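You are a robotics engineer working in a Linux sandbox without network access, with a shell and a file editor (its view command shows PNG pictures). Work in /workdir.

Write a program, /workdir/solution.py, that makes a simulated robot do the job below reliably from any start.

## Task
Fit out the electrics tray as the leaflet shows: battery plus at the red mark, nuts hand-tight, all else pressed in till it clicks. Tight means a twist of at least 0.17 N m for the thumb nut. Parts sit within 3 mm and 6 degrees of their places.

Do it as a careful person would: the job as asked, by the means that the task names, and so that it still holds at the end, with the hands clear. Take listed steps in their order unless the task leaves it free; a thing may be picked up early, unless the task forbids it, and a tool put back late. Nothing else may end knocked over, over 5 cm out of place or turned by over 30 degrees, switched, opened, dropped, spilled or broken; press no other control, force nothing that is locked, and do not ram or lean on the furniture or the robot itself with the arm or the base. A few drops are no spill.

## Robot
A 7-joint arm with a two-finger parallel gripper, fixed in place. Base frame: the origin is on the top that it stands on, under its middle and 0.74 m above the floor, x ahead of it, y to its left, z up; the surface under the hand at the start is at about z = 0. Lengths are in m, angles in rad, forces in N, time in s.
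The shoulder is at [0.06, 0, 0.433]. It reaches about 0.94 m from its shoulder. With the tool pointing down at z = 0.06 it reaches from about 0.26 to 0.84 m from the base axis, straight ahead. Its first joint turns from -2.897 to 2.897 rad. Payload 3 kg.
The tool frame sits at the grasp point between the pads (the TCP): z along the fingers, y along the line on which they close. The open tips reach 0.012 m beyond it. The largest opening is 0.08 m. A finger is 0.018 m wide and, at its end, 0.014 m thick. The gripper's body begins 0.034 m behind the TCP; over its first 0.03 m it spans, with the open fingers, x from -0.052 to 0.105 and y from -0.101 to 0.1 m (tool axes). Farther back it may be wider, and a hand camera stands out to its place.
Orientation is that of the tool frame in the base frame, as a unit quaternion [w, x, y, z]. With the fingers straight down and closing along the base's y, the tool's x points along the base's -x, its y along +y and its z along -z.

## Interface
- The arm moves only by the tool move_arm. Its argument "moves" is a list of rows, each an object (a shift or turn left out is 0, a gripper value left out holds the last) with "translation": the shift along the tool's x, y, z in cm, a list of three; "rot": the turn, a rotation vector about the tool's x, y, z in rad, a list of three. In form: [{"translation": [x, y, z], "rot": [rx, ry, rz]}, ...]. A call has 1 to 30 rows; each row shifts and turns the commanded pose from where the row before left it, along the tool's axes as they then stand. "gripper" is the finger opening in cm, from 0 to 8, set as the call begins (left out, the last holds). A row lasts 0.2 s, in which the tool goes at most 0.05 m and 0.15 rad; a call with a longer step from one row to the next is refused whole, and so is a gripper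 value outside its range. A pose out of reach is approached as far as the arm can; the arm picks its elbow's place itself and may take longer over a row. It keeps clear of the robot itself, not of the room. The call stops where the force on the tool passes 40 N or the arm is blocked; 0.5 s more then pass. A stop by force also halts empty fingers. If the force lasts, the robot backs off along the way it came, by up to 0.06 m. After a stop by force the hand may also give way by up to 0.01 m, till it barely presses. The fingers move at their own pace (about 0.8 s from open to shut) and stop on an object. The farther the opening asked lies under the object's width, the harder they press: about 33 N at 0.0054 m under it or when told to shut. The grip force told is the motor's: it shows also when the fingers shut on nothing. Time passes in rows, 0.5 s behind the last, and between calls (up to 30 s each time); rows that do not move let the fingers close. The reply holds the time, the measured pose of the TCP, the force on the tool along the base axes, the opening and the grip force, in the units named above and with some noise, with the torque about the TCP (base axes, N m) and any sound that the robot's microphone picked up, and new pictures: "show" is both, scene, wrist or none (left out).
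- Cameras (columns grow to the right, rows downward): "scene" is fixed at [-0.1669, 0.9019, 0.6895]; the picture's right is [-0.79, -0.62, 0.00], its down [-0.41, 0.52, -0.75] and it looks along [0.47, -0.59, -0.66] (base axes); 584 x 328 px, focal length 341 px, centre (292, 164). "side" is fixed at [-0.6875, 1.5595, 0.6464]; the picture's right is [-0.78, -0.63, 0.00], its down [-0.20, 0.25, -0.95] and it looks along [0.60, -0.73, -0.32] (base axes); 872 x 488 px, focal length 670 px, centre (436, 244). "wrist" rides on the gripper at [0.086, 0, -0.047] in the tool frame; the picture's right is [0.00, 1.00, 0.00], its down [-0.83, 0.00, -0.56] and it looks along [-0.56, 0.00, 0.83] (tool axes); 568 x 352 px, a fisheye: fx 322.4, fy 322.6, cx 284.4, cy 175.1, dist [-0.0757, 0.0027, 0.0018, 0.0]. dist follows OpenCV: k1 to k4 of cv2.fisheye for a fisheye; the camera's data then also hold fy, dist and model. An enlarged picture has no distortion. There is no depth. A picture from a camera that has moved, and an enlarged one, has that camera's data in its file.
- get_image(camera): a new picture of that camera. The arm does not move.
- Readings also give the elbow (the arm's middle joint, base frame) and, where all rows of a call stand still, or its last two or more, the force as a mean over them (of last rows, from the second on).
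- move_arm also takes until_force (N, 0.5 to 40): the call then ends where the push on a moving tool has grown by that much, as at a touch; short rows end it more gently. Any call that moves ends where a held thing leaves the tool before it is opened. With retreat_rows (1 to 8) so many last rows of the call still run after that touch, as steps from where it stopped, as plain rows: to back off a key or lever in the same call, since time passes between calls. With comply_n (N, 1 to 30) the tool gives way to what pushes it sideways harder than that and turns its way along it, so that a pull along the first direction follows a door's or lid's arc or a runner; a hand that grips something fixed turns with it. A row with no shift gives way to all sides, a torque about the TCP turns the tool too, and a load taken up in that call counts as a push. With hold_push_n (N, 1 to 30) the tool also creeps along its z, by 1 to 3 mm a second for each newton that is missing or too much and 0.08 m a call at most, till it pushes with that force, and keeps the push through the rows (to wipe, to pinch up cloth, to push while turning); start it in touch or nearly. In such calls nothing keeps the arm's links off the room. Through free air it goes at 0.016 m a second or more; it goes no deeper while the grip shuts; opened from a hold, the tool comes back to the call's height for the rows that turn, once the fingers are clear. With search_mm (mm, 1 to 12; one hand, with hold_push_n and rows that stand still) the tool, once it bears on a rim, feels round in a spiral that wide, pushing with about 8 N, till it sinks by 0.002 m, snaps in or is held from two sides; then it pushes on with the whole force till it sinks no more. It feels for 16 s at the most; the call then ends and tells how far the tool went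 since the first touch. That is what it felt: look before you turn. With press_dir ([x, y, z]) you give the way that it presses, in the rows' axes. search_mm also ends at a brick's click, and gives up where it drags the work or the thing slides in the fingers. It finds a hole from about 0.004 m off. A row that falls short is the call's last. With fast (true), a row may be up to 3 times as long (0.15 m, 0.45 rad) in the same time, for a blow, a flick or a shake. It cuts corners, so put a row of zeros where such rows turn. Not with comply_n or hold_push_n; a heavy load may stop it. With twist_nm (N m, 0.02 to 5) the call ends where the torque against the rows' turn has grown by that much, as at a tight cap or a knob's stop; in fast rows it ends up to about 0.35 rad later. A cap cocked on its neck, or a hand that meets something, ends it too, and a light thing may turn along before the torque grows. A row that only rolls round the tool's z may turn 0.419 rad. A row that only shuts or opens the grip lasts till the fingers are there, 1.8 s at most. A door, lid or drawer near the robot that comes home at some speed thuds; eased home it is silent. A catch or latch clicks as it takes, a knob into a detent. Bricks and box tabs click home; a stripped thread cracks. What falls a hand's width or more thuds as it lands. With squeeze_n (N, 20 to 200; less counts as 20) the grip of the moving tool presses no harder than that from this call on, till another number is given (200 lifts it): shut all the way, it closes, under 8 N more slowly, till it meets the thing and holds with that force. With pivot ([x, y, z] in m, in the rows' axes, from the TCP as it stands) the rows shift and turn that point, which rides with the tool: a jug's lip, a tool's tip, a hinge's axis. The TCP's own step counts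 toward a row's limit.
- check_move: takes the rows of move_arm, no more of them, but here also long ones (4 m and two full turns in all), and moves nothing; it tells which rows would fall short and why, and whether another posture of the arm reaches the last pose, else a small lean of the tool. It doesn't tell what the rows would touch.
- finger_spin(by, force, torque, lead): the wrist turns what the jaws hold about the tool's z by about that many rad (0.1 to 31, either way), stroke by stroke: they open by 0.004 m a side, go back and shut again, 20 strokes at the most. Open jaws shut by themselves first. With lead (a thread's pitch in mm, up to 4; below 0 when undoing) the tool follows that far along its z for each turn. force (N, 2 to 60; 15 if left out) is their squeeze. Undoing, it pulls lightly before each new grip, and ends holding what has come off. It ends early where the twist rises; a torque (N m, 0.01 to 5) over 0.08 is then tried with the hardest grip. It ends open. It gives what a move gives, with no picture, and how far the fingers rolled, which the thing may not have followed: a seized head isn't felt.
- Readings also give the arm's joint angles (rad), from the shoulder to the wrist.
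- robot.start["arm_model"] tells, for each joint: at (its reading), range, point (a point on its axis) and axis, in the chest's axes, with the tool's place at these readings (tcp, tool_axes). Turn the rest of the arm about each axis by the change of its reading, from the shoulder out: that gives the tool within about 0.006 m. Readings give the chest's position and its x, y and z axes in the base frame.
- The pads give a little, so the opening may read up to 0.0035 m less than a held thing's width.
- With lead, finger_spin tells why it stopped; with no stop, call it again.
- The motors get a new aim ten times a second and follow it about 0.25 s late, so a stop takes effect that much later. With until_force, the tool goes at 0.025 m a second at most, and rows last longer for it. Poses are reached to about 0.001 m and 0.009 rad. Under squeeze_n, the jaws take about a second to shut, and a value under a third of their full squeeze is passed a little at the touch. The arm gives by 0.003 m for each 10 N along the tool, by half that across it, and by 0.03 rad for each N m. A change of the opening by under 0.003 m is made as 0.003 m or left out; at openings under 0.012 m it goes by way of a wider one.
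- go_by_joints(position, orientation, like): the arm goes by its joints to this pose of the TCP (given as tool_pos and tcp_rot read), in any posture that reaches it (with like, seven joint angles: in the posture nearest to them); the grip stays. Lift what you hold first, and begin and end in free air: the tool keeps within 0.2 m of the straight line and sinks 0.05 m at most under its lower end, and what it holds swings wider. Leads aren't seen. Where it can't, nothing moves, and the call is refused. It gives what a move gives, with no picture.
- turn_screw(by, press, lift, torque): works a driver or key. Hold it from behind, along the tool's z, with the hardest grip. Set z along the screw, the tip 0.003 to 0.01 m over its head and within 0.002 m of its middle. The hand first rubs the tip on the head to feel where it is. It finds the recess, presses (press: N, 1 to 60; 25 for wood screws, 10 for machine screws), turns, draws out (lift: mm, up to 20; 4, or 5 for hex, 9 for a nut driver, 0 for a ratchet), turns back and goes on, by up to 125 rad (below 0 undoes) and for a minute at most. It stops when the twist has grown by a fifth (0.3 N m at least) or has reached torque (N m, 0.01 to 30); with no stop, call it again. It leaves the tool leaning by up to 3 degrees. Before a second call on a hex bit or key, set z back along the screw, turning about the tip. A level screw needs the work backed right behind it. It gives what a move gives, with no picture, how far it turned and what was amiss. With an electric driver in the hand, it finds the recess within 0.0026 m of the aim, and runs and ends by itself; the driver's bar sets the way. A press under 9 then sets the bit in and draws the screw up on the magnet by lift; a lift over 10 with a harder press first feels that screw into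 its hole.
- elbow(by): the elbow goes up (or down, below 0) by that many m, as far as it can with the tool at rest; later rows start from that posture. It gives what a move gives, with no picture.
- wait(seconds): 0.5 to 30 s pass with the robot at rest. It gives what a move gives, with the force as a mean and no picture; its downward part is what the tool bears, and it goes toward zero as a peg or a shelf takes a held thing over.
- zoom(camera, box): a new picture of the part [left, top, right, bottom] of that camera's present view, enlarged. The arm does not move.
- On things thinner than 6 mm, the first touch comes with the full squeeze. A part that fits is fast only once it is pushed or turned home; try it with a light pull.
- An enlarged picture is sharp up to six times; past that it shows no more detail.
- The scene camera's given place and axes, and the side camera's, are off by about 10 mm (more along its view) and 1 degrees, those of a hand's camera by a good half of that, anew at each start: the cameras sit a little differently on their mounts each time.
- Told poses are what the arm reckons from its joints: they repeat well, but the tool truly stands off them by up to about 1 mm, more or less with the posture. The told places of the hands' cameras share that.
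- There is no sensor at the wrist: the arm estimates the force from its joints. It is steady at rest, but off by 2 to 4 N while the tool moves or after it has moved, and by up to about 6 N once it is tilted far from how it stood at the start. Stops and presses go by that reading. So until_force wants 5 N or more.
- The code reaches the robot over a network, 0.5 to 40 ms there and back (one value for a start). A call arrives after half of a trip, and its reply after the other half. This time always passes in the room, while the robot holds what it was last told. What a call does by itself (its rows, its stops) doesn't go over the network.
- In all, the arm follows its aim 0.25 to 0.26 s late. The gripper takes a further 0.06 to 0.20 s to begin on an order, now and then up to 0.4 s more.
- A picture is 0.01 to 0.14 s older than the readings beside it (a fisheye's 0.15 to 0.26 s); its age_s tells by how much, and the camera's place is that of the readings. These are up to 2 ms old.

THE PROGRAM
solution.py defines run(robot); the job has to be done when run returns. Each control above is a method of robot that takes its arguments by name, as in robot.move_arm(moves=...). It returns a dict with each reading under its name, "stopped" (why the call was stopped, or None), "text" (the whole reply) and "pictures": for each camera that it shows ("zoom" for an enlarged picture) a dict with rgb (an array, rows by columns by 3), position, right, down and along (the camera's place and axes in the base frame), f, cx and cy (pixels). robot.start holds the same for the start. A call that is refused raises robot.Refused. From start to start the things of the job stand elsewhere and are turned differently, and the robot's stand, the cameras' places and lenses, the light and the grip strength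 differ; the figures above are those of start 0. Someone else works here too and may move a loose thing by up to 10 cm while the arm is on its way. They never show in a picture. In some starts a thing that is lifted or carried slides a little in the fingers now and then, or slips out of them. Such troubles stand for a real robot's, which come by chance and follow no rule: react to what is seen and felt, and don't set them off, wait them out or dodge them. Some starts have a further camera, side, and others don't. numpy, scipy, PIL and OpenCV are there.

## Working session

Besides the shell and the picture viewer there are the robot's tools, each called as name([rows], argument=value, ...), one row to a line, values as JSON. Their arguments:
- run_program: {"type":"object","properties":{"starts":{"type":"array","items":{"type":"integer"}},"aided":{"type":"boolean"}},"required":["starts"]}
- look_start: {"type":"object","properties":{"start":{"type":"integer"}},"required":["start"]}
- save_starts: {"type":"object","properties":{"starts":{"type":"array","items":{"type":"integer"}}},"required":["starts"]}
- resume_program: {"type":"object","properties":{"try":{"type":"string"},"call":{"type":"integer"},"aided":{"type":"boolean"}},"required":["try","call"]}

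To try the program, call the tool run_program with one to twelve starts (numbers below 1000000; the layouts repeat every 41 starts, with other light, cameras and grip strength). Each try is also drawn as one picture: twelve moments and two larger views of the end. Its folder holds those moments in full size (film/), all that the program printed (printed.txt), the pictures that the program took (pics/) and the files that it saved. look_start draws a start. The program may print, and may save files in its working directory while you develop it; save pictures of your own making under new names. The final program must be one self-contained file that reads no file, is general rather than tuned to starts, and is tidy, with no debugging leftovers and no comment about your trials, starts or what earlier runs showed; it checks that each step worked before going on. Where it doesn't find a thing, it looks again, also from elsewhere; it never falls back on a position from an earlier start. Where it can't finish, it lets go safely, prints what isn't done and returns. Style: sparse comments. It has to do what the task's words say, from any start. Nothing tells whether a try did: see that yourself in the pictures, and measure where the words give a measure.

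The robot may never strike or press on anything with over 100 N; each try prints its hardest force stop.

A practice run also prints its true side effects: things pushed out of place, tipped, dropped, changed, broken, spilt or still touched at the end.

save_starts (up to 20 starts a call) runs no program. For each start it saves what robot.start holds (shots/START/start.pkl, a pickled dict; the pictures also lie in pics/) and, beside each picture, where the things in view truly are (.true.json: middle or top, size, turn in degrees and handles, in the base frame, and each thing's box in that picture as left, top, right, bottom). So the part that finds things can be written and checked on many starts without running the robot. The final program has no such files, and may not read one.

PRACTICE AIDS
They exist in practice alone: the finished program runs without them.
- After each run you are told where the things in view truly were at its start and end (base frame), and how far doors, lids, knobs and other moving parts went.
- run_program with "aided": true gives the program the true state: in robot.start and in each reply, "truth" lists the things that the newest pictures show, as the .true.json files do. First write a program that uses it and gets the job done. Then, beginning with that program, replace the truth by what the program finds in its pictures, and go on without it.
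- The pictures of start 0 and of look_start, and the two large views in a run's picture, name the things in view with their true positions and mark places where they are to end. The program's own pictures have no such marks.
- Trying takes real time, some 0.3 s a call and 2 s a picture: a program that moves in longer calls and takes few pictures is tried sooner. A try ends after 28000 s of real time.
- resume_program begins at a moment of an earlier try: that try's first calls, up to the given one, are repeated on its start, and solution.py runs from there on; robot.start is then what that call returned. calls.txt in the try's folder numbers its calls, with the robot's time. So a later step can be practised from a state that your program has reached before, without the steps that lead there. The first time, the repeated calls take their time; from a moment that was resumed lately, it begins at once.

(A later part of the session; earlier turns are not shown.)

```bash
cd /workdir; cat src/62_planner.py
```

```text
class Seat:
    """A place that takes a part from above. The part is clear of it while its foot is over entry."""

    def __init__(self, kind, x, y, foot, entry):
        self.kind, self.T, self.entry = kind, pose((x, y, foot)), entry
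        self.clicks = kind not in (BATTERY, BAR, NUT)
        self.part, self.clicked, self.tries, self.doubts = None, False, 0, 0

    def poses(self, G):
        """For each grip, the poses in which to let go of the part, and their costs."""
        ends = self.T @ pose(R=rot(2, around(24 if self.kind.round else self.kind.fold)))
        tilt = np.arccos(np.clip(-G[:, 2, 2], -1, 1))
        cost = np.where(tilt < 0.8, 4.5 * tilt + 3 * tilt ** 2, np.inf)
        if self.kind is NUT:
            cost = np.where(tilt < 0.1, cost + norm(G[:, :2, 3]), np.inf)
        return np.broadcast_to(ends, (len(G),) + ends.shape), np.outer(cost, np.ones(len(ends)))

    def miss(self, T):
        """How far a part at T is from sitting here: sideways, upwards and by turn."""
        d = T[:3, 3] - self.T[:3, 3]
        turns = [angle_between(T[:3, 2], UP)]
        if not self.kind.round:
            turns = [norm(spin_of(rot(2, yaw) @ T[:3, :3])) for yaw in around(self.kind.fold)]
        return norm(d[:2]), d[2], min(turns)

    def takes(self, T):
        """Whether a part at T has entered far enough to be pressed home."""
        aside, _, turn = self.miss(T)
        return aside < 3.5 and T[2, 3] < self.entry - 1 and turn < (0.3 if self.clicks else 0.08)

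    def has(self, T):
        aside, above, turn = self.miss(T)
        return aside < 2.5 and above < 2 and turn < 0.12


class Slot(Seat):
    """An empty holder, or a gap between sockets, that keeps a fuse upright while the hand takes a new grip."""

    def poses(self, G):
        yaw, lean, past = grid((0, PI), steps(0.2, 0.1), (0, 3.5)).T
        ends = pose(self.T[:3, 3] + 7 * UP, rot(2, yaw) @ rot(1, lean)) @ pose(-7 * UP)
        P = ends @ G[:, None]
        tips = P[..., 2, 3] + TIP * P[..., 2, 2] - abs(P[..., 2, :2]) @ (9, 24)
        lift = np.maximum(self.entry + 1.2 - past - tips, 0.8)
        tilt = np.arccos(np.clip(-P[..., 2, 2], -1, 1))
        cost = 0.12 * np.maximum(lift - 2, 0) ** 2 + 15 * lean ** 2 + tilt + 3 * (abs(G[:, None, 1, 1]) < 0.9)
        return shifted(ends, lift[..., None] * UP), np.where((lift < 7) & (tilt < 1.1), cost, np.inf)


class Lever(Seat):
    """Where the blades of a fuse get behind another that lies in a pocket."""

    def __init__(self, kind, trapped):
        T, self.wall = max(levers(trapped), key=lambda item: item[0])[1:]
        super().__init__(kind, 0, 0, 0, T[2, 3] + 15)
        self.T, self.trapped = T, trapped

    def poses(self, G):
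        ends, cost = super().poses(G)
        return ends, np.where(abs(G[:, None, 0, 1]) > 0.9, cost, np.inf)

    def arc(self):
        """The way of the blades' tips as they tip the fuse up against the wall."""
        angles = np.linspace(0, 1.5, 8)
        return np.outer(self.wall - 17.5 * np.cos(angles), self.T[:3, 0]) + np.outer(17.5 * np.sin(angles), UP)


def levers(part):
    """The places behind a fuse that lies in a pocket: how good each is, its pose, and how far ahead the wall is."""
    if part.kind not in FUSES.values() or part.T is None or abs(part.T[2, 0]) < 0.6:
        return []
    middle, found = part.kind.middle(part.T), []
    for x, y, w, d, floor in POCKETS:
        centre, half = np.array([x, y, floor + 0.9]), np.array([w, d or w, 22]) / 2 - 3
        if (abs(middle - centre) < half).all():
            for R in rot(2, around(4) if d else np.arctan2(part.T[1, 1], part.T[0, 1]) + around(2)):
                wall, side = half @ abs(R[:, :2]) if d else (np.sqrt(half[0] ** 2 - 90), 10.5)
                aside = np.clip((middle - centre) @ R[:, 1], 10.5 - side, side - 10.5)
                back = np.arange(2, 17, 0.25)
                T = pose(centre + aside * R[:, 1] - np.outer(back, R[:, 0]), R)
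                gaps = clearance(FUSE_BOXES, T, NESTS + part.kind.boxes.at(part.T)).min(1).clip(None, 1.8)
                i = gaps.argmax()
                found.append((gaps[i] + 4 * abs(R[:, 0] @ part.T[:3, 1]), T[i], back[i] + wall))
    return found


class Part:
    """T is None while the part is lost or held. A sure part can be reached for without a closer look."""

    def __init__(self, kind):
        self.kind, self.T, self.G, self.seat = kind, None, None, None
        self.sure = False
        self.last = None
        self.moves = self.setbacks = 0
        self.mirages = Boxes()

    def remoteness(self, seat):
        if self.T is None:
            return np.inf
        return norm(self.T[:3, 3] - seat.T[:3, 3]) + 300 * self.setbacks - 900 * (self.moves > 0 or seat.takes(self.T))


class Plan:
    """A pinch (the tool at P, coming from the direction way) and the pose that the part ends in; or a push."""

    def __init__(self, cost=np.inf, **details):
        self.cost, self.goal, self.push, self.path = cost, None, None, None
        self.__dict__.update(details)


def cheaper(*plans):
    return min(plans, key=lambda plan: plan.cost)


def rest_poses(kind, G):
    """For each grip, the ways to set the part on a floor, and how far each is from ready to be fitted.

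    The last three ways are to let go of it just over the floor, so that it topples."""
    ups = np.r_[EYE, -EYE] * np.ones((len(G), 1, 1))
    fuse = kind in FUSES.values()
    left = np.tile((6, 9, 11, 6, 9, np.inf) if fuse else (4, 4, 0, 4, 4, 11.0), (len(G), 1))
    if kind.round:
        ups[:, 0] = unit(np.cross(G[:, :3, 1], UP) + 1e-6 * G[:, :3, 0] * (1, 1, 0))
        ups[:, 3] = -ups[:, 0]
        left[:, [1, 4]] = np.inf
    axis = np.cross(ups, UP) + 1e-9 * EYE[0]
    R = spin((unit(axis) * angle_between(ups, UP)[..., None]).reshape(-1, 3)).reshape(len(G), -1, 3, 3)
    T = pose(R=np.concatenate([R, tool(0, steps(0.6, 0.6)) @ inv(G)[:, None, :3, :3]], 1))
    T = shifted(T, -kind.middle(T) * (1, 1, 0) - kind.lowest(T)[..., None] * UP)
    P = T[:, 6:] @ G[:, None]
    fall = np.maximum(abs(P[..., 2, :3]) @ (9, 0, TIP) + 0.6 - P[..., 2, 3], 0)
    T[:, 6:, 2, 3] += fall
    return T, np.c_[left, np.where(abs(T[:, 6:, 2, 0]) > 0.55, 8 + 0.2 * fall, 14) if fuse else 12 + 0.1 * fall]


def slides(middle):
    """Motions, stage by stage, that shift a thing along the floor and then turn it; and the effort of each."""
    heading, far, turn = grid(around(16), (2, 4, 8, 14, 24, 38, 56, 78, 104), steps(1.5, 0.3)).T
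    stages = np.arange(28)
    shift = rot(2, heading)[:, None, :, 0] * np.outer(far, np.minimum(stages / 16, 1))[..., None]
    return pose(middle + shift, rot(2, np.outer(turn, np.maximum(stages - 16, 0) / 11))) @ pose(-middle), far / 80 + 0.3 * abs(turn)


def fingertips(point):
    """Poses and openings in which the end of one finger, or of both, bears on a point; and how unsure each is."""
    spots = [(0, x, y, 0) for x in (0, 6, -6, 11, -11) for y in (0, 10, -10, 16, -16)]
    spots += [(tilt, 0, y, 0) for tilt in steps(0.9, 0.3) if tilt for y in (0, 10, -10)]
    spots += [(0, x, side * 21, 28) for x in steps(4, 4) for side in (-1, 1)]
    yaw, tilt, x, y, width = np.array([(yaw, *spot) for yaw in around(16) for spot in spots]).T
    R = tool(yaw, tilt)
    contact = np.c_[x - 9 * np.sign(R[:, 2, 0].round(3)), y, np.full(len(x), TIP)]
    cost = abs(tilt) + (x / 10) ** 2 + np.where(width, 0.8, (y / 15) ** 2)
    return pose(point - (R @ contact[..., None])[..., 0], R), width, cost


class Planner(Station):
    """Works out the next step for a part. Its goal is the seat, a slot, or a floor (None)."""

    def __init__(self, robot):
        super().__init__(robot)
        self.parts = []
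        self.strains, self.slots = {}, {}
        self.failed = np.zeros((0, 4, 4))

    def boxes(self, *without):
        return sum([p.kind.boxes.at(p.T) for p in self.parts if p.T is not None and p not in without], Boxes())

    def obstacles(self):
        return self.fixed + self.loose + self.boxes()

    def around(self, *without):
        return self.furniture + self.boxes(*without)

    def shun(self, P):
        self.failed = np.r_[self.failed, P[None]]

    def strain(self, P, way=UP):
        """The cost of a pose of the tool: for the arm's posture, and for being like one that has failed."""
        key = (*np.round(P[:3, 3] / 20), *np.round(P[:3, 1:3].ravel() * 14), *np.round(way * 3))
        if key not in self.strains:
            self.strains[key] = self.posture(P, [shifted(P, way * HOVER)], self.fixed)[1]
        unlike = (self.failed - P)[:, :3] / (0.5, 0.5, 0.5, 8)
        return self.strains[key] + 4 * np.exp(-(unlike ** 2).sum((1, 2))).sum()

    def good_slots(self, part, seat):
        """The best free slots for a fuse, each with the cost of going on from there to the seat."""
        if (part, seat) not in self.slots:
            found = []
            for slot in (Slot(part.kind, *place) for place in SLOTS):
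                if self.boxes().distance(slot.T[:3, 3] + 10 * UP).min(initial=99) > 6:
                    tilted = pose(slot.T[:3, 3] + 25 * UP, tool(around(2)[:, None], np.array([-0.6, 0.6]))).reshape(-1, 4, 4)
                    entering = min(passage(tilted, 19, UP, self.around(part)) + [self.strain(P) for P in tilted])
                    onward = self.pinch(part, slot.T, seat, limit=12, goals=[seat]).cost if entering < 8 else np.inf
                    found.append((entering + onward + 0.7 * (slot.T[2, 3] == PLATE_TOP), slot, onward))
            found.sort(key=lambda item: item[0])
            self.slots[part, seat] = [(slot, onward) for cost, slot, onward in found[:3] if cost < np.inf]
        return self.slots[part, seat]

    def goals(self, part, seat):
        """The goals that lead towards the seat, and what is left to do after each."""
        slots = self.good_slots(part, seat) if seat and part.kind in FUSES.values() else []
        least = min([onward for _, onward in slots], default=0)
        slots = {slot: STEP + onward - least + 0.7 * part.moves for slot, onward in slots}
        return {**({seat: 3 - max(least, 3)} if seat else {}), **slots, None: 0}

    def goal_costs(self, part, goal, G, without=()):
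        """The part's end poses for each grip; their first costs; and the slower costs of room and of the arm's strain."""
        if goal:
            obstacles, length = self.around(part, *without), goal.entry + 12 - goal.T[2, 3]
            return (*goal.poses(G), lambda P, width: passage(P, width, UP, obstacles, length=length), self.strain)
        ends, left = rest_poses(part.kind, G)
        tilt = np.arccos(np.clip(-(ends[..., 2, :3] * G[:, None, :3, 2]).sum(-1), -1, 1))
        prior = np.where(tilt < 1.06, STEP + left + np.minimum(left, STEP) * 0.5 * part.moves + 0.4 * tilt ** 2, np.inf)
        return ends, prior, lambda P, width: passage(shifted(P, UP * 0.4), width, UP, Boxes(), FLOOR, 0), lambda P: 0.3

    def choose(self, part, grips, goal, left, limit, without):
        """The best pairing of a grip with one of the part's poses at the goal."""
        ends, prior, room, strain = self.goal_costs(part, goal, grips.G, without)
        count = prior.shape[1]

        def tools(index):
            i, j = np.divmod(index, count)
            return ends[i, j] @ grips.G[i], grips.width[i]

        extras = [lambda index: grips.access(index // count), lambda index: room(*tools(index)),
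                  lambda index: self.strain(grips.P[index // count], grips.ways[index // count]) + strain(tools(index)[0])]
        best, cost = cheapest((prior + left + grips.cost[:, None]).ravel(), extras, limit)
        if best is None:
            return Plan()
        i, j = divmod(best, count)
        return Plan(cost, part=part, P=grips.P[i], G=grips.G[i], width=grips.width[i], way=grips.ways[i],
                    flush=grips.flush[i], end=ends[i, j], goal=goal)

    def pinch(self, part, T, seat, without=(), limit=25.0, skew=True, goals=None):
        """The best way to take the part from T towards the seat, or out of the way if there is no seat."""
        goals = dict.fromkeys(goals, 0) if goals else self.goals(part, seat)
        rebate = STEP + 1 if part.kind in FUSES.values() and T[2, 2] < 0.6 else 0
        best, limit = Plan(), limit + rebate
        for skewed in (False, True)[:1 + skew]:
            if best.cost < STEP + 5 + rebate:
                break
            grips = Grips(part.kind, T, self.around(part, *without), skewed)
            for goal, left in goals.items():
                if len(grips.G) and (not skewed or not goal or goal.kind is COVER):
                    most = min(limit, best.cost, 12 + rebate if goal else np.inf)
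                    best = cheaper(best, self.choose(part, grips, goal, left, most, without))
        best.cost -= rebate
        return best

    def ending(self, part, width, seat):
        """Where to take the part that is held."""
        best = Plan()
        for goal, left in self.goals(part, seat).items():
            ends, prior, room, strain = self.goal_costs(part, goal, part.G[None])
            P = ends[0] @ part.G
            prior = prior[0] + left + (0.1 * norm(P[:, :3, 0] - self.arm.T[:3, 0]) if goal else STEP)
            i, cost = cheapest(prior, [lambda i: room(P[i], width), lambda i: strain(P[i])], best.cost)
            if i is not None:
                best = Plan(cost, end=ends[0, i], goal=goal)
        return best

    def free_spots(self, part, end, start, seat):
        """Places on a floor with room for the part, apart from each other, and their costs."""
        spots = floor_of((-440, 460, -260, 200), 20).reshape(-1, 3)
        size = norm(carry(end, part.kind.corners)[:, :2]).max()
        edge = rot(2, around(8))[:, :, 0] * (size + 10)
        flat = (ground_level(spots[:, None] + edge) == spots[:, 2:]).all(1)
        room = self.around(part).distance(spots + UP * 8).min(1) - size
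        reach = norm(spots[:, :2] - self.arm.base[:2, 3])
        way = norm(spots - start) + (norm(spots - seat.T[:3, 3]) if seat else 0)
        cost = 20 / np.clip(room, 1, 70) + ((reach - 510) / 150) ** 2 + way / 500 + 0.5 * (spots[:, 2] == PLATE_TOP)
        cost[~flat | (room < 12)] = np.inf
        if not seat:
            cost += 3 * (spots[:, 2] == PLATE_TOP) + 3 * (norm(spots - start) < 110)
        found = []
        while len(found) < 14 and cost.min() < np.inf:
            found.append((spots[cost.argmin()], cost.min()))
            cost[norm(spots - found[-1][0]) < 55] = np.inf
        return found

    def free_spot(self, part, end, width, start, seat):
        """Where to set down the part, which end gives on a floor, so that the next step is easy."""
        end = shifted(end, -UP * clearance(fingers(width, width + 6) + HAND, end @ part.G, FLOOR, 0).min())
        spots = self.free_spots(part, end, start, seat)
        T = np.reshape([pose(spot, rot(2, around(16))) @ end for spot, _ in spots], (-1, 4, 4))
        cost = np.repeat([c for _, c in spots], 16) + passage(shifted(T @ part.G, UP * 0.4), width, UP, self.around(part), spare=3)
        cost += [self.strain(P) if c < np.inf else 0 for P, c in zip(T @ part.G, cost)]
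        if not np.isfinite(cost).any():
            raise Trouble('there is no free spot for the ' + part.kind.name)
        best, least = T[cost.argmin()], np.inf
        for looked in range(16 if seat else 0):
            i = cost.argmin()
            if cost[i] + max(1.5, 0.7 * looked) >= least or cost[i] == np.inf:
                break
            total = cost[i] + self.pinch(part, T[i], seat, limit=min(least - cost[i], 25), skew=False).cost
            best, least = (T[i], total) if total < least else (best, least)
            cost[i] = np.inf
            cost += 0.5 * (abs(T - T[i])[:, :3, :3].max((1, 2)) < 0.5) + 0.2 * (norm(T[:, :3, 3] - T[i, :3, 3]) < 40)
        return best

    def shove(self, part, seat, without=(), limit=25.0):
        """The best push with shut fingers that brings the part to where it can be pinched."""
        kind, T = part.kind, part.T
        obstacles, corners = self.around(part, *without), carry(T, kind.corners)
        low, middle = corners[:, 2].min(), kind.middle(T)
        level = T[:3, abs(T[2, :3]).argmin()]
        heights = np.unique(np.minimum((1, 6, 11, 17), np.ptp(corners[:, 2]) - 3.5))
        best = Plan(limit)
        for heading in np.arctan2(level[1], level[0]) + around(4 if kind.radius > 40 else 8):
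            d = rot(2, heading)[:, 0]
            far = np.arange(0, 100, 2.0)
            gaps = clearance(kind.boxes, shifted(T, np.outer(far, d) + UP), obstacles + GROUND).min(1)
            free = (gaps > min(gaps[0], 0.9) - 0.5) & (ground_level(middle + np.outer(far + 12, d)) >= low - 2)
            longest = far[np.cumprod(free).sum() - 1]
            yaw, tilt, height = grid(around(4), steps(0.98, 0.07), heights).T
            R = tool(heading + yaw, tilt)
            P = pose(middle * (1, 1, 0) + np.outer(low + height + abs(R[:, 2]) @ (9, 14, TIP), UP), R)
            P = shifted(P, -R[:, :, 2] * (1, 1, 0) * TIP - d * (middle @ d - (corners @ d).min() + 40))
            for _ in range(5):
                P = shifted(P, np.outer(clearance(fingers(0, 0), P, kind.boxes.at(T), 40).min(1) - 2.5, d))
            ways = np.where(abs(tilt[:, None]) > 0.1, -R[:, :, 2], UP)
            ease, tight = STEP + 2 + 2 * abs(tilt) + 0.05 * height, passage(P, 0, ways, obstacles, spare=0)
            done = 0
            for length in sorted({min(v, longest) for v in (12, 22, 34, 48, 66, 90)} - {0, 2, 4}):
                for part_way in np.arange(length + 2.5, done, -8):
                    k = ease + tight < best.cost
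                    tight[k] = np.maximum(tight[k], passage(shifted(P[k], d * part_way), 0, UP, obstacles, length=0, spare=0))
                done = length
                i, total = cheapest(ease + tight, [lambda i: self.strain(P[i], ways[i])], best.cost - 1)
                if i is None:
                    break
                total += length / 40
                total += self.pinch(part, shifted(T, d * length), seat, without, best.cost - total).cost
                if total < best.cost:
                    best = Plan(total, part=part, P=P[i], way=ways[i], push=d * (length + 2.5))
        return best if best.cost < limit else Plan()

    def drags(self, part, without=()):
        """The ways to slide the part under a fingertip: its end poses, their costs, and a maker of the plan for each."""
        kind, T = part.kind, part.T
        obstacles, middle, corners = self.around(part, *without), kind.middle(T), carry(T, kind.corners)
        motions, effort = slides(middle)
        lifted = shifted(T, UP)
        least = min(clearance(kind.boxes, lifted, obstacles + GROUND).min(), 0.4) - 0.4
        for stage in (16, 27, 8, 22, 4, 12, 19, 25, 2, 6, 10, 14):
            keep = clearance(kind.boxes, motions[:, stage] @ lifted, obstacles + GROUND, 1).min(1) > least
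            keep &= ground_level(carry(motions[:, stage], [middle])[:, 0]) >= ground_level(middle)
            motions, effort = motions[keep], effort[keep]
        flat = level_with(kind, T)[1] < 0.12
        P, width, unsure = fingertips(np.r_[middle[:2], corners[:, 2].max()] if flat else corners[corners[:, 2].argmax()])
        ways = np.where(P[:, 2, 2, None] > -0.9, -P[:, :3, 2], UP)
        unsure = unsure + passage(P, width, ways, obstacles, spare=0)
        costs, best = np.full(len(motions), np.inf), np.zeros(len(motions), int)
        for _ in range(8):
            i, start = cheapest(unsure, [lambda i: self.strain(P[i], ways[i])], 14)
            if i is None:
                break
            index, cost = np.nonzero(costs > start)[0], 0
            for stage in (16, 27, 8, 22, 4, 12):
                cost = np.maximum(cost, passage(motions[index, stage] @ P[i], width[i], UP, obstacles, length=0, spare=0))
                index, cost = index[start + cost < costs[index]], cost[start + cost < costs[index]]
            costs[index], best[index] = start + cost, i
            unsure[(abs(P - P[i])[:, :3] < (0.3, 0.3, 0.25, 5)).all((1, 2))] = np.inf
            unsure += 0.6 * (abs(P[:, :3, 1] @ P[i, :3, 1]) > 0.97)

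        def plan(k, cost):
            path = motions[k] @ P[best[k]]
            end = self.strain(path[-1])
            return Plan(cost + max(end - 1, 0), part=part, P=path[0], way=ways[best[k]], width=width[best[k]], path=path)

        return motions[:, -1] @ T, STEP + 1 + 3 * (not flat) + effort + costs, plan

    def drag(self, part, seat, without=(), limit=25.0):
        """The best slide to where the part can be pinched, or at least has more room."""
        ends, costs, plan = self.drags(part, without)
        obstacles, grips = self.around(part, *without), Grips(part.kind, part.T, Boxes(), False)
        poses = np.r_[ends, part.T[None]]
        middles = part.kind.middle(poses)
        cramp = 60 / np.clip(obstacles.distance(middles).min(1) - part.kind.core.min(), 5, 70)
        cramp += 400 / np.clip(self.scenery.distance(middles + 50 * UP).min(1), 10, 150)
        if len(grips.G):
            i = grips.cost.argmin()
            cramp += np.min([passage(poses @ G, grips.width[i], UP, obstacles).clip(None, 6)
                             for G in (grips.G[i], grips.G[i] @ pose(R=rot(2, PI)))], 0)
        rank, best = costs + cramp[:-1], Plan(limit)
        for _ in range(4):
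            if rank.min(initial=np.inf) == np.inf:
                break
            k = rank.argmin()
            move = plan(k, costs[k])
            if move.cost < best.cost:
                onward = self.pinch(part, ends[k], seat, without, min(best.cost - move.cost, 15), skew=False).cost
                move.cost += min(onward, 17 if cramp[k] < cramp[-1] - 1 else np.inf)
                best = cheaper(best, move)
            rank[(abs(ends - ends[k])[:, :3] < (0.5, 0.5, 0.5, 15)).all((1, 2))] = np.inf
        return best if best.cost < limit else Plan()

    def next_step(self, part, seat, depth=0):
        """What to do next to get the part to the seat or out of the way: this may be to move another part."""
        best = self.pinch(part, part.T, seat)
        if best.cost < 10 + 2 * part.moves:
            return best
        if depth < 2:
            best = cheaper(best, self.drag(part, seat, limit=min(best.cost, 32)))
        if depth == 0 and best.cost > 16:
            best = cheaper(best, self.shove(part, seat, limit=min(best.cost, 25)))
        sites = [part.kind.middle(part.T)] + ([seat.T[:3, 3]] if seat else [])
        near = [(p.kind.boxes.at(p.T).distance(np.array(sites)).min(), p) for p in self.parts
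                if p is not part and p.T is not None and not p.seat]
        near = [p for gap, p in sorted(near, key=lambda item: item[0]) if gap < 130][:5]
        for without in [[p] for p in near] + [near[:n] for n in range(2, len(near) + 1)]:
            limit = min(best.cost, 40) - (STEP + 2) * len(without)
            if depth > 1 or limit < 2 or (len(without) > 1 and best.cost < 20):
                break
            freed = self.pinch(part, part.T, seat, without, limit)
            if depth == 0 and min(best.cost, freed.cost) > 20 and (len(without) == len(near) or without[0] in near[:2]):
                freed = self.shove(part, seat, without, limit)
            if freed.cost < np.inf:
                plan = self.next_step(without[0], None, depth + 1)
                plan.cost += freed.cost + (STEP + 2) * (len(without) - 1) - 2
                best = cheaper(best, plan)
        return best


SLOTS = ([(x + 10, y, PLATE_TOP, top) for x, y, _, _, top in FUSE_SOCKETS[:-1]]
         + [(x, y, BOARD_TOP, top) for x, y, _, _, top in HOLDERS[:6]])


def leaflet():
    """The seats, step by step."""
    def plugs(kinds, sockets):
        return [Seat(kind, x, y, PLATE_TOP, top) for kind, (x, y, *_, top) in zip(kinds, sockets)]

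    return [plugs([FUSES[amps] for amps in (5, 10, 15, 10, 20, 30)], FUSE_SOCKETS)[::-1],
            [Seat(COVER, -58, -48, PLATE_TOP, 44)],
            plugs((RELAY, RELAY, FLASHER), SOCKETS[6:8] + [ROUND_SOCKET]),
            plugs((REGULATOR, IGNITION), SOCKETS[8:]),
            [Seat(BATTERY, -45, 58, PLATE_TOP, 49)],
            [Seat(BAR, -45, 67, 110, STUD_TOP)],
            [Seat(NUT, x, y, 120, STUD_TOP) for x, y in STUDS],
            [Seat(RED_CAP, -85, 49, 111, 119), Seat(BLACK_CAP, -5, 49, 111, 119)]]
```

```bash
cd /workdir; cat src/80_fitter.py src/90_run.py
```

```text
# ---------------------------------------------------------------- handling the parts

TIGHT = 0.17
NUT_HOME = 114.0
DITHER = [(0, 0), (0, 0), (1.3, 0), (-1.3, 0), (0, 1.2), (0, -1.2), (2.4, 0), (-2.4, 0)]


def flush(kind, G):
    """The grip once the closing fingers have turned the part onto its faces."""
    held = inv(G)
    R = held[:3, :3]
    faces = np.r_[R.T, -R.T]
    if kind.round:
        across = unit(EYE[1] - R[:, 2] * R[1, 2])
        faces = np.array([R[:, 2], -R[:, 2], across])
    face = faces[faces[:, 1].argmax()]
    held = moved(held, np.r_[0, 0, 0, unit(np.cross(face, EYE[1])) * angle_between(face, EYE[1])], kind.centre)
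    reach = carry(held, kind.corners)[:, 1]
    return inv(shifted(held, -EYE[1] * (reach.max() + reach.min()) / 2))


def breadth(part):
    return np.ptp(part.kind.span(part.G[:3, 1]))


def upright(T, foot):
    return pose(foot, rot(2, np.arctan2(T[1, 0], T[0, 0])))


class Handler(Lookout):
    """Picks parts up, sets them down and pushes them."""

    def __init__(self, robot):
        super().__init__(robot)
        self.held = None

    def opening(self, P, width, way, obstacles):
        """How far to open the fingers round a part: as wide as the room beside it bears."""
        least = passage(P[None], width, way, obstacles)[0]
        for spare in (6, 4.5, 3.2, 2.2, 1.5):
            if passage(P[None], width, way, obstacles, spare=spare)[0] <= max(least + 0.1, tightness(spare)):
                break
        return min(width + 2 * spare, 80)

    def hover(self, P, way=UP, height=HOVER, extra=0.0):
        """Goes to where the tool can come straight down on P from, or up to extra higher."""
        self.shun(P)
        A = shifted(P, way * height)
        for more in (extra, extra / 2, 0) if extra else [0]:
            L = shifted(A, UP * more)
            q = self.posture(P, [A, L], self.fixed)[0]
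            if q is not None and (not more or min(self.gaps(q[None])) > 6):
                break
        else:
            raise Trouble('a place is out of reach')
        if norm(L[:3, 3] - self.arm.T[:3, 3]) > 25 or abs(q - self.arm.q).max() > 0.3:
            self.travel(L, q)
        elif not self.arm.line(L, 10):
            raise Trouble('the arm was stopped on its way')
        self.failed = self.failed[:-1]

    def descend(self, P, way=UP, gap=4.0, past=0.0):
        """Comes down on P, the last part slowly; returns how far it is left short."""
        self.inspected = None
        aim = self.arm.approach(P, way, gap)
        if aim is not None:
            self.arm.feel(shifted(aim, -way * past), 5.5, 1.3)
        return (self.arm.T[:3, 3] - P[:3, 3]) @ way

    def withdraw(self, way=UP, far=HOVER):
        """Backs off in a straight line, short of the robot's stand and the leaflet."""
        T = shifted(self.arm.T, np.outer(np.linspace(0, far, 12), way))
        room = clearance(fingers(0, self.arm.width) + HAND + self.load, T, self.scenery).min(1)
        self.arm.line(T[np.cumprod(room > min(room[0], 4) - 1).sum() - 1], 8)

    def retarget(self, plan):
        """The pinch on the part as it is seen from over it, or None if it has to be planned anew."""
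        part, kind = plan.part, plan.part.kind
        before, tight = part.T, self.arm.width - plan.width < 8
        view = self.glance(part, carry(self.arm.T, 1.15 * self.seams().p) if tight else ())
        if not self.sighted(part, [view]):
            return None
        if kind.round:
            turn = spin(np.cross(before[:3, 2], part.T[:3, 2]))
            part.T = kind.placed(turn @ before[:3, :3], kind.middle(part.T))
        P = part.T @ plan.G
        planned, now = passage(np.array([plan.P, P]), plan.width, plan.way, self.around(part))
        if now > planned + 2.5:
            if difference(kind, part.T, before) < 0.5:
                self.shun(plan.P)
            return None
        return shifted(P, -P[:3, 1] * self.play(view)) if tight else P

    def pick(self, plan):
        part, kind, arm = plan.part, plan.part.kind, self.arm
        arm.grip(self.opening(plan.P, plan.width, plan.way, self.around(part)))
        self.hover(plan.P, plan.way, extra=0.7 * kind.radius)
        P = self.retarget(plan)
        if P is None:
            return False
        self.shun(P)
        part.sure = False
        arm.line(shifted(P, plan.way * HOVER), 10)
        depth = carry(part.T, kind.corners)[:, 2].max() - fingers(arm.width, arm.width).at(P).corners()[:, 2].min()
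        short = self.descend(P, plan.way, np.clip(depth + 1, 4, 14))
        if short > 2.5:
            self.withdraw(plan.way, HOVER - min(short, 20))
            raise Trouble('the fingers met something beside the ' + kind.name)
        if arm.stopped:
            arm.nudge(UP * 0.4)
        opening, part.G = arm.width, flush(kind, inv(part.T) @ arm.T)
        arm.grip(0)
        if arm.stopped:
            arm.nudge(UP * 0.8)
            arm.grip(0)
        if not -4.2 < arm.width - breadth(part) < 2 + 4 * (not plan.flush) or arm.width < 0.9:
            arm.grip(opening)
            self.withdraw(plan.way)
            raise Trouble('the fingers missed the ' + kind.name)
        self.held, self.load, part.T, part.mirages = part, kind.boxes.at(inv(part.G)), None, Boxes()
        arm.feel(shifted(arm.goal, plan.way * 12), 9 + 5 * (kind is BATTERY), 2.5)
        self.withdraw(plan.way, HOVER - 8)
        self.check_hold()
        self.failed = self.failed[:-1]
        return True

    def check_hold(self):
        part = self.held
        if self.arm.width < max(breadth(part) - 6, 0.9) or 'left the tool' in self.arm.text:
            part.last = part.kind.middle(self.arm.T @ inv(part.G))
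            self.held, self.load = None, Boxes()
            raise Trouble('the %s slipped from the fingers' % part.kind.name)

    def look_at_load(self, points=(), loose=False):
        part, kind = self.held, self.held.kind
        self.check_hold()
        corners = carry(self.arm.T @ inv(part.G), kind.centre + (kind.corners - kind.centre) * 1.3)
        view = self.look(np.r_[corners, np.reshape(points, (-1, 3))], 0.28 + kind.radius / 600)
        part.G = self.in_hand(view, part, loose)[0]
        self.load = kind.boxes.at(inv(part.G))
        return view

    def release(self, T, sure=True):
        part, arm = self.held, self.arm
        arm.grip(self.opening(arm.T, breadth(part), UP, self.around(part)))
        self.held, self.load, part.T = None, Boxes(), T
        self.note(part, T, sure)
        self.withdraw(far=HOVER + 0.5 * part.kind.radius)

    def set_down(self, end, seat):
        part, arm = self.held, self.arm
        T = self.free_spot(part, end, breadth(part), arm.T[:3, 3], seat)
        self.hover(T @ part.G, height=20)
        self.look_at_load(T[:3, 3] + CORNERS * (20, 20, 0))
        P = T @ part.G
        level = clearance(fingers(arm.width, arm.width + 12) + HAND, P, GROUND).min() > -0.8
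        if not level:
            P = pose(P[:3, 3], arm.T[:3, :3])
            P = shifted(P, UP * (part.kind.lowest(T) - part.kind.lowest(P @ inv(part.G))))
        arm.line(shifted(P, UP * 20), 10)
        arm.feel(shifted(P, UP * 4), 7, 4)
        arm.feel(shifted(P, -UP * 2.5), 5.5, 1.3)
        self.check_hold()
        short = arm.T[2, 3] - P[2, 3]
        arm.line(shifted(arm.T, UP * 0.3))
        part.moves += 1
        self.release(pose((arm.T @ inv(part.G))[:3, 3] * (1, 1, 0) + UP * T[2, 3], T[:3, :3]),
                     level and short < 2.5 and level_with(part.kind, T)[1] < 0.05)

    def push(self, plan):
        part, arm = plan.part, self.arm
        arm.grip(0)
        self.hover(plan.P, plan.way)
        self.shun(plan.P)
        part.sure = False
        if self.descend(plan.P, plan.way, 10) > 2.5:
            self.withdraw(plan.way, 20)
            raise Trouble('the fingers met something beside the ' + part.kind.name)
        if arm.stopped:
            arm.nudge(UP * 0.6)
        start, along = arm.T[:3, 3], unit(plan.push)
        arm.feel(shifted(arm.goal, plan.push), 10, 3)
        self.note(part, shifted(part.T, along * max(norm(arm.T[:3, 3] - start) - 2.5, 0)), False)
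        arm.nudge(-along * 3)
        self.withdraw(plan.way if passage(arm.T[None], 0, UP, self.around(part), spare=0)[0] > 3 else UP)

    def slide(self, plan):
        part, arm = plan.part, self.arm
        arm.grip(plan.width)
        self.hover(plan.P, plan.way)
        self.look(part.kind.middle(part.T) + CORNERS * (30, 30, 10))
        self.shun(plan.P)
        part.sure = False
        if self.descend(plan.P, plan.way, 4, 3) > 2.5:
            self.withdraw(plan.way, 20)
            raise Trouble('the fingers met something beside the ' + part.kind.name)
        start = arm.T
        arm.rub(plan.path)
        self.note(part, shifted(arm.T @ inv(start) @ part.T, UP * (start[2, 3] - arm.T[2, 3])), False)
        self.withdraw(plan.way if passage(arm.T[None], plan.width, UP, self.around(part), spare=0)[0] > 3 else UP)


class Fitter(Handler):
    """Fills the seats."""

    def __init__(self, robot):
        super().__init__(robot)
        self.steps, self.wanted, self.tight = leaflet(), self.parts[0], False

    def align_seat(self, seat, view):
        """A cap's seat goes with the battery."""
        battery = self.parts[0]
        patch = Patch(view, seat.T[:3, 3], 90, 'grey', 0.3, self.boxes(battery) + self.load.at(self.arm.T), 'red')
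        T = fit(BATTERY.shape, [patch], battery.T, [0.8, 0.8, 0.3, 1e-5, 1e-5, 0.01], (2, 1.5, 1, 0.7))
        seat.T[:2, 3] = carry(T, [(-40 if seat.kind is RED_CAP else 40, -9, 0)])[0, :2]

    def line_up(self, end, goal, loose=False):
        """Looks at the held part over its goal; returns the tool's end pose, or None if the grip does not allow it."""
        part = self.held
        room, height = self.goal_costs(part, goal, part.G[None])[2], goal.entry + 12 - end[2, 3]
        planned = room((end @ part.G)[None], breadth(part))[0]
        self.hover(end @ part.G, height=height)
        mouth = goal.T[:3, 3] * (1, 1, 0) + UP * goal.entry
        view = self.look_at_load(mouth + CORNERS * (part.kind.radius + 20) * (1, 1, 0), loose)
        if part.kind in (RED_CAP, BLACK_CAP):
            self.align_seat(goal, view)
            end[:2, 3] = goal.T[:2, 3]
        for lift in (0, 0.7, 1.4) if isinstance(goal, Slot) else [0]:
            P = shifted(end @ part.G, UP * lift)
            if room(P[None], breadth(part))[0] < min(planned + 2.5, 16):
                self.arm.line(shifted(P, UP * (height - lift)), 10)
                return P
        return None

    def park(self, end, slot):
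        """Stands the held fuse in a slot; tells whether that worked."""
        part, P = self.held, self.line_up(end, slot)
        if P is None:
            return False
        self.descend(P, gap=max(slot.entry + 0.5 - end[2, 3], 1))
        self.check_hold()
        if (self.arm.T @ inv(part.G))[2, 3] > slot.entry - 1.5:
            self.withdraw(far=10)
            self.shun(P)
            return False
        part.moves += 1
        self.release(upright(end, slot.T[:3, 3]), False)
        return True

    def drive(self, P, seat):
        """Pushes the held part into its seat; returns how far it is left short."""
        arm, depth = self.arm, seat.entry - seat.T[2, 3]
        aim = arm.approach(P, UP, depth + 1)
        self.check_hold()
        if aim is not None and not seat.clicks:
            arm.feel(shifted(aim, -UP * 3), 7 + 4 * (seat.kind is BATTERY), 2)
        elif aim is not None and arm.feel(shifted(aim, UP * min(6, depth)), 9, 2) < 3:
            self.check_hold()
            arm.line(shifted(aim, -UP * 8), 1.2, until_force=16)
            if arm.clicked and arm.T[2, 3] > P[2, 3]:
                arm.line(shifted(aim, -UP * 8), 1.2, until_force=11)
            elif not arm.clicked and arm.T[2, 3] < P[2, 3] + 6 and seat.kind not in FUSES.values():
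                arm.line(shifted(aim, -UP * 12), 1.2, until_force=31)
        return arm.T[2, 3] - P[2, 3]

    def insert(self, end, seat):
        """Puts the held part into its seat; tells whether that worked."""
        part, kind, arm = self.held, self.held.kind, self.arm
        depth, bottomed = seat.entry - seat.T[2, 3], 0
        arm.sounds.clear()
        for attempt, offset in enumerate(DITHER):
            P = self.line_up(end, seat, attempt > 0)
            if P is None:
                return False
            short = self.drive(shifted(P, unit(P[:3, :2].T * (1, 1, 0)).T @ offset), seat)
            if short > 2 and not arm.clicked and attempt % 2 and kind not in FUSES.values():
                arm.line(arm.T, hold_push_n=10, search_mm=3, press_dir=(-arm.T[2, :3]).tolist())
                short = arm.T[2, 3] - P[2, 3]
            self.check_hold()
            bottomed += abs(short) < 1.2
            upended = (kind is NUT and short < -2.2) or (kind is COVER and short > 15 and attempt > 2)
            if arm.clicked or bottomed > 2 or (short < 2 and not upended and (kind is COVER or not seat.clicks)):
                arm.line(shifted(arm.T, UP * 0.3))
                seat.clicked, seat.tries = arm.clicked, 0
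                self.release(upright(end, (arm.T @ inv(part.G))[:3, 3] * (1, 1, 0) + UP * seat.T[2, 3]))
                self.sighted(part)
                return True
            self.withdraw(far=max(depth + 12 - short, 8))
            if upended:
                part.G = kind.flip @ part.G
                return False
            if short > depth + 2.5 and attempt == 1 and kind not in (COVER, *FUSES.values()):
                part.G = shifted(part.G, UP * (short - depth))
        self.shun(P)
        return False

    def pry(self, trapped):
        """Stands a fuse up in its pocket with the blades of the one that is held."""
        arm, part = self.arm, self.held
        for _ in range(4):
            self.inspect(trapped)
            if not levers(trapped):
                return
            lever = Lever(part.kind, trapped)
            plan = self.ending(part, breadth(part), lever)
            P = self.line_up(plan.end.copy(), lever) if plan.goal is lever else None
            if P is None:
                return
            trapped.sure = False
            if self.descend(P, gap=5) < 1.5:
                start = arm.goal
                for offset in lever.arc():
                    arm.line(shifted(start, offset), 1.5, until_force=20)
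            self.withdraw()
            self.check_hold()

    def helper_for(self, trapped):
        """The free fuse that is handiest to pry with."""
        def effort(part):
            return self.pinch(part, part.T, Lever(part.kind, trapped)).cost + 4 * (part.T[2, 2] < 0.6) - 2 * (part.moves > 0)

        spare = [part for part in self.parts if part.kind in FUSES.values() and part.T is not None
                 and not levers(part) and not any(seat.takes(part.T) for seat in self.steps[0] if seat.kind is part.kind)]
        if not spare:
            raise Trouble('there is nothing to pry the %s up with' % trapped.kind.name)
        return min(spare, key=effort)

    def deliver(self, seat, plan=None):
        """Takes the held part towards the seat, or else sets it down."""
        part = self.held
        for attempt in range(4):
            plan = plan or self.ending(part, breadth(part), seat if attempt < 3 else None)
            if plan.cost == np.inf:
                raise Trouble('there is no way to put down the ' + part.kind.name)
            if not plan.goal:
                return self.set_down(plan.end, seat)
            if isinstance(plan.goal, Lever):
                return self.pry(plan.goal.trapped)
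            if (self.insert if plan.goal is seat else self.park)(plan.end.copy(), plan.goal):
                return
            plan = None

    def upright_over(self, point, width, part):
        """The easiest pose of the tool, fingers down, at a point."""
        P = pose(point, tool(around(24)))
        costs = 0.15 * norm(P[:, :3, 0] - self.arm.T[:3, 0]) + passage(P, width, UP, self.around(part), spare=0)
        best, _ = cheapest(costs, [lambda i: self.strain(P[i])])
        if best is None:
            raise Trouble('there is no room over the ' + part.kind.name)
        return P[best]

    def press(self, part, seat):
        """Presses a part home with shut fingers; tells whether it went all the way."""
        arm, kind = self.arm, part.kind
        top = seat.T[:3, 3] + UP * (kind.top + TIP)
        raised = max(carry(part.T, kind.corners)[:, 2].max() + TIP - top[2], 0)
        P = self.upright_over(top, 0, part)
        arm.grip(0)
        self.hover(P, height=raised + 15)
        arm.sounds.clear()
        aim = arm.approach(P, UP, raised + 2)
        for force in (20, 32) if seat.clicks else [12]:
            if aim is not None and not arm.clicked:
                arm.line(shifted(aim, -UP * 13), 1.2, until_force=force)
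        short = arm.T[2, 3] - top[2]
        seat.clicked |= arm.clicked
        self.withdraw(far=HOVER + 0.5 * kind.radius)
        self.inspected = None
        part.T = upright(part.T, seat.T[:3, 3] + UP * short * (short > 1.5 and not arm.clicked))
        self.sighted(part)
        return abs(short) < 1.5

    def screw(self, seat):
        """Turns a nut some way down its stud, with the fingers above the battery's posts; tells whether it is tight."""
        part, arm = seat.part, self.arm
        P = self.upright_over(seat.T[:3, 3] * (1, 1, 0) + UP * (max(part.T[2, 3] + 6.5, 124) + TIP), 33, part)
        arm.grip(34)
        self.hover(P, height=18)
        self.look(seat.T[:3, 3] + CORNERS * (45, 45, 0))
        if self.descend(P, gap=9) > 2:
            self.withdraw(far=15)
            raise Trouble('the fingers met something beside a nut')
        rolled, hard = arm.twirl(np.clip(2 * PI * (part.T[2, 3] - NUT_HOME) + 6, 6, 15))
        part.T = upright(part.T, np.r_[seat.T[:2, 3], max(part.T[2, 3] - rolled / 2 / PI, NUT_HOME)])
        tight = part.T[2, 3] < NUT_HOME + 0.5 and (arm.twist() > TIGHT or hard)
        self.withdraw()
        return tight

    def tighten(self, seats):
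        """Turns the nuts by turns, so that the bar stays level, till each is tight beside the other."""
        firm = []
        for seat in seats * 10:
            try:
                if self.screw(seat):
                    firm.append(seat)
            except Trouble as trouble:
                print('Setback:', trouble)
                self.recover()
            if len(firm) > 2 and set(firm[1:]) == set(seats):
                self.tight = True
                return
        raise Trouble('the nuts did not come tight')

    def finish(self, part, seat):
        """Sees to a part that has entered its seat. One that does not click is taken out again, twice at the most."""
        seat.tries += 1
        home = seat.has(part.T) and (seat.clicked or not seat.clicks)
        if not home and part.kind is not NUT:
            home = self.press(part, seat) or seat.clicked
        if home and seat.clicks and not seat.clicked and seat.doubts < 2:
            seat.tries, seat.doubts = 3, seat.doubts + 1
        elif home and part.sure and seat.has(part.T):
            part.seat, seat.part, self.failed = seat, part, self.failed[:0]
            self.tight &= part.kind not in (BAR, NUT)
            if part.kind in FUSES.values():
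                part.T = seat.T

    def advance(self, seat):
        """Takes one step towards filling the seat."""
        self.slots = {}
        if self.held:
            return self.deliver(next((s for s in [seat] + self.steps[0] if s.kind is self.held.kind and not s.part), None))
        for part in self.parts:
            if part.T is None and part.last is not None:
                return self.hunt(part)
        part = min((p for p in self.parts if p.kind is seat.kind and not p.seat), key=lambda p: p.remoteness(seat))
        self.wanted = part
        if part.T is None:
            return self.hunt(part)
        if not part.sure:
            return self.inspect(part)
        if seat.takes(part.T) and seat.tries < 3:
            return self.finish(part, seat)
        seat.clicked = False
        if levers(part) and self.pinch(part, part.T, seat).cost > 20:
            part, trapped = self.helper_for(part), part
            seat = Lever(part.kind, trapped)
        plan = self.next_step(part, seat)
        if plan.cost == np.inf:
            part.sure = False
            raise Trouble('there is no way to take hold of the ' + part.kind.name)
        if not plan.part.sure or (not hasattr(plan, 'G') and plan.part is not self.inspected):
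            self.inspect(plan.part)
        elif plan.path is not None:
            self.slide(plan)
        elif plan.push is not None:
            self.push(plan)
        elif self.pick(plan):
            if not plan.flush:
                self.look_at_load(loose=True)
            self.deliver(seat if plan.part is part else None, plan if plan.flush else None)

    def fill(self, seat):
        setbacks = 0
        for _ in range(30):
            if seat.part or setbacks > 5:
                break
            try:
                self.advance(seat)
            except (Trouble, self.robot.Refused) as trouble:
                print('Setback:', trouble)
                setbacks += 1
                self.wanted.setbacks += 1
                self.recover()

    def recover(self):
        if self.held:
            try:
                self.check_hold()
            except Trouble:
                pass
        if min(self.gaps(self.arm.q[None])) < 6:
            self.withdraw(far=20)

    def review(self, seats):
        """Looks over filled seats; one whose part is not in it counts as empty again."""
        centre, views = np.mean([seat.T[:3, 3] for seat in seats], 0), []
        corners = np.concatenate([seat.kind.boxes.at(seat.T).corners() for seat in seats])
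        points = corners + 20 * np.sign(corners - centre)
        for bearing in (-PI / 2, 0, PI):
            if len(views) < 2:
                views += self.look_from(bearing, centre, 130 + np.ptp(points[:, 0]) * 0.6, points, 0.4)
        self.inspected = None
        for seat in seats:
            part, T = seat.part, seat.part.T
            if not self.sighted(part, views, (0, 3.2)):
                self.inspect(part)
            if part.T is None or not seat.has(part.T):
                part.seat, seat.part, seat.tries = None, None, 0
            else:
                part.T = T

    def prepare(self):
        self.find_tray()
        self.loose = ANYWHERE
        self.take_stock(self.calibrate())
        self.loose = Boxes()
        if any(part.T is None for part in self.parts):
            self.survey_anew()

    def complete(self, seats, shown=()):
        for _ in range(3):
            trapped = [part.kind for part in self.parts if levers(part)]
            for seat in sorted([*shown, *seats], key=lambda seat: seat.kind not in trapped):
                self.fill(seat)
            nuts = [seat for seat in [*shown, *seats] if seat.kind is NUT and seat.part]
            if len(nuts) == 2 and not self.tight:
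                self.tighten(nuts)
            if shown and all(seat.part for seat in shown):
                self.review(shown)
            if all(seat.part for seat in [*shown, *seats]):
                return
        raise Trouble('a step could not be finished')

    def retire(self):
        """Lays down what is still held and takes the hand clear."""
        for _ in range(3):
            try:
                if self.held:
                    self.deliver(None)
                self.travel(*self.viewpoint(TRAY_MIDDLE, 400, self.bearings()[0], 0.45, PI))
                return
            except (Trouble, self.robot.Refused):
                self.recover()
        if self.held:
            self.arm.feel(shifted(self.arm.T, -UP * self.arm.T[2, 3]), 6, 3)
            self.release(self.arm.T @ inv(self.held.G), False)

    def work(self):
        self.prepare()
        for seats in self.steps:
            self.complete(seats, seats * (seats is self.steps[0]))
        self.complete([], sum(self.steps[1:], []))


def run(robot):
    fitter = Fitter(robot)
    try:
        fitter.work()
    except (Trouble, robot.Refused) as trouble:
        print('Stopped:', trouble)
    fitter.retire()
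    missing = [seat.kind.name for seats in fitter.steps for seat in seats if not seat.part]
    missing += ['the nuts are not tight'] * (not fitter.tight)
    print('Not done: ' + ', '.join(missing) if missing else 'The tray is fitted out.')
```

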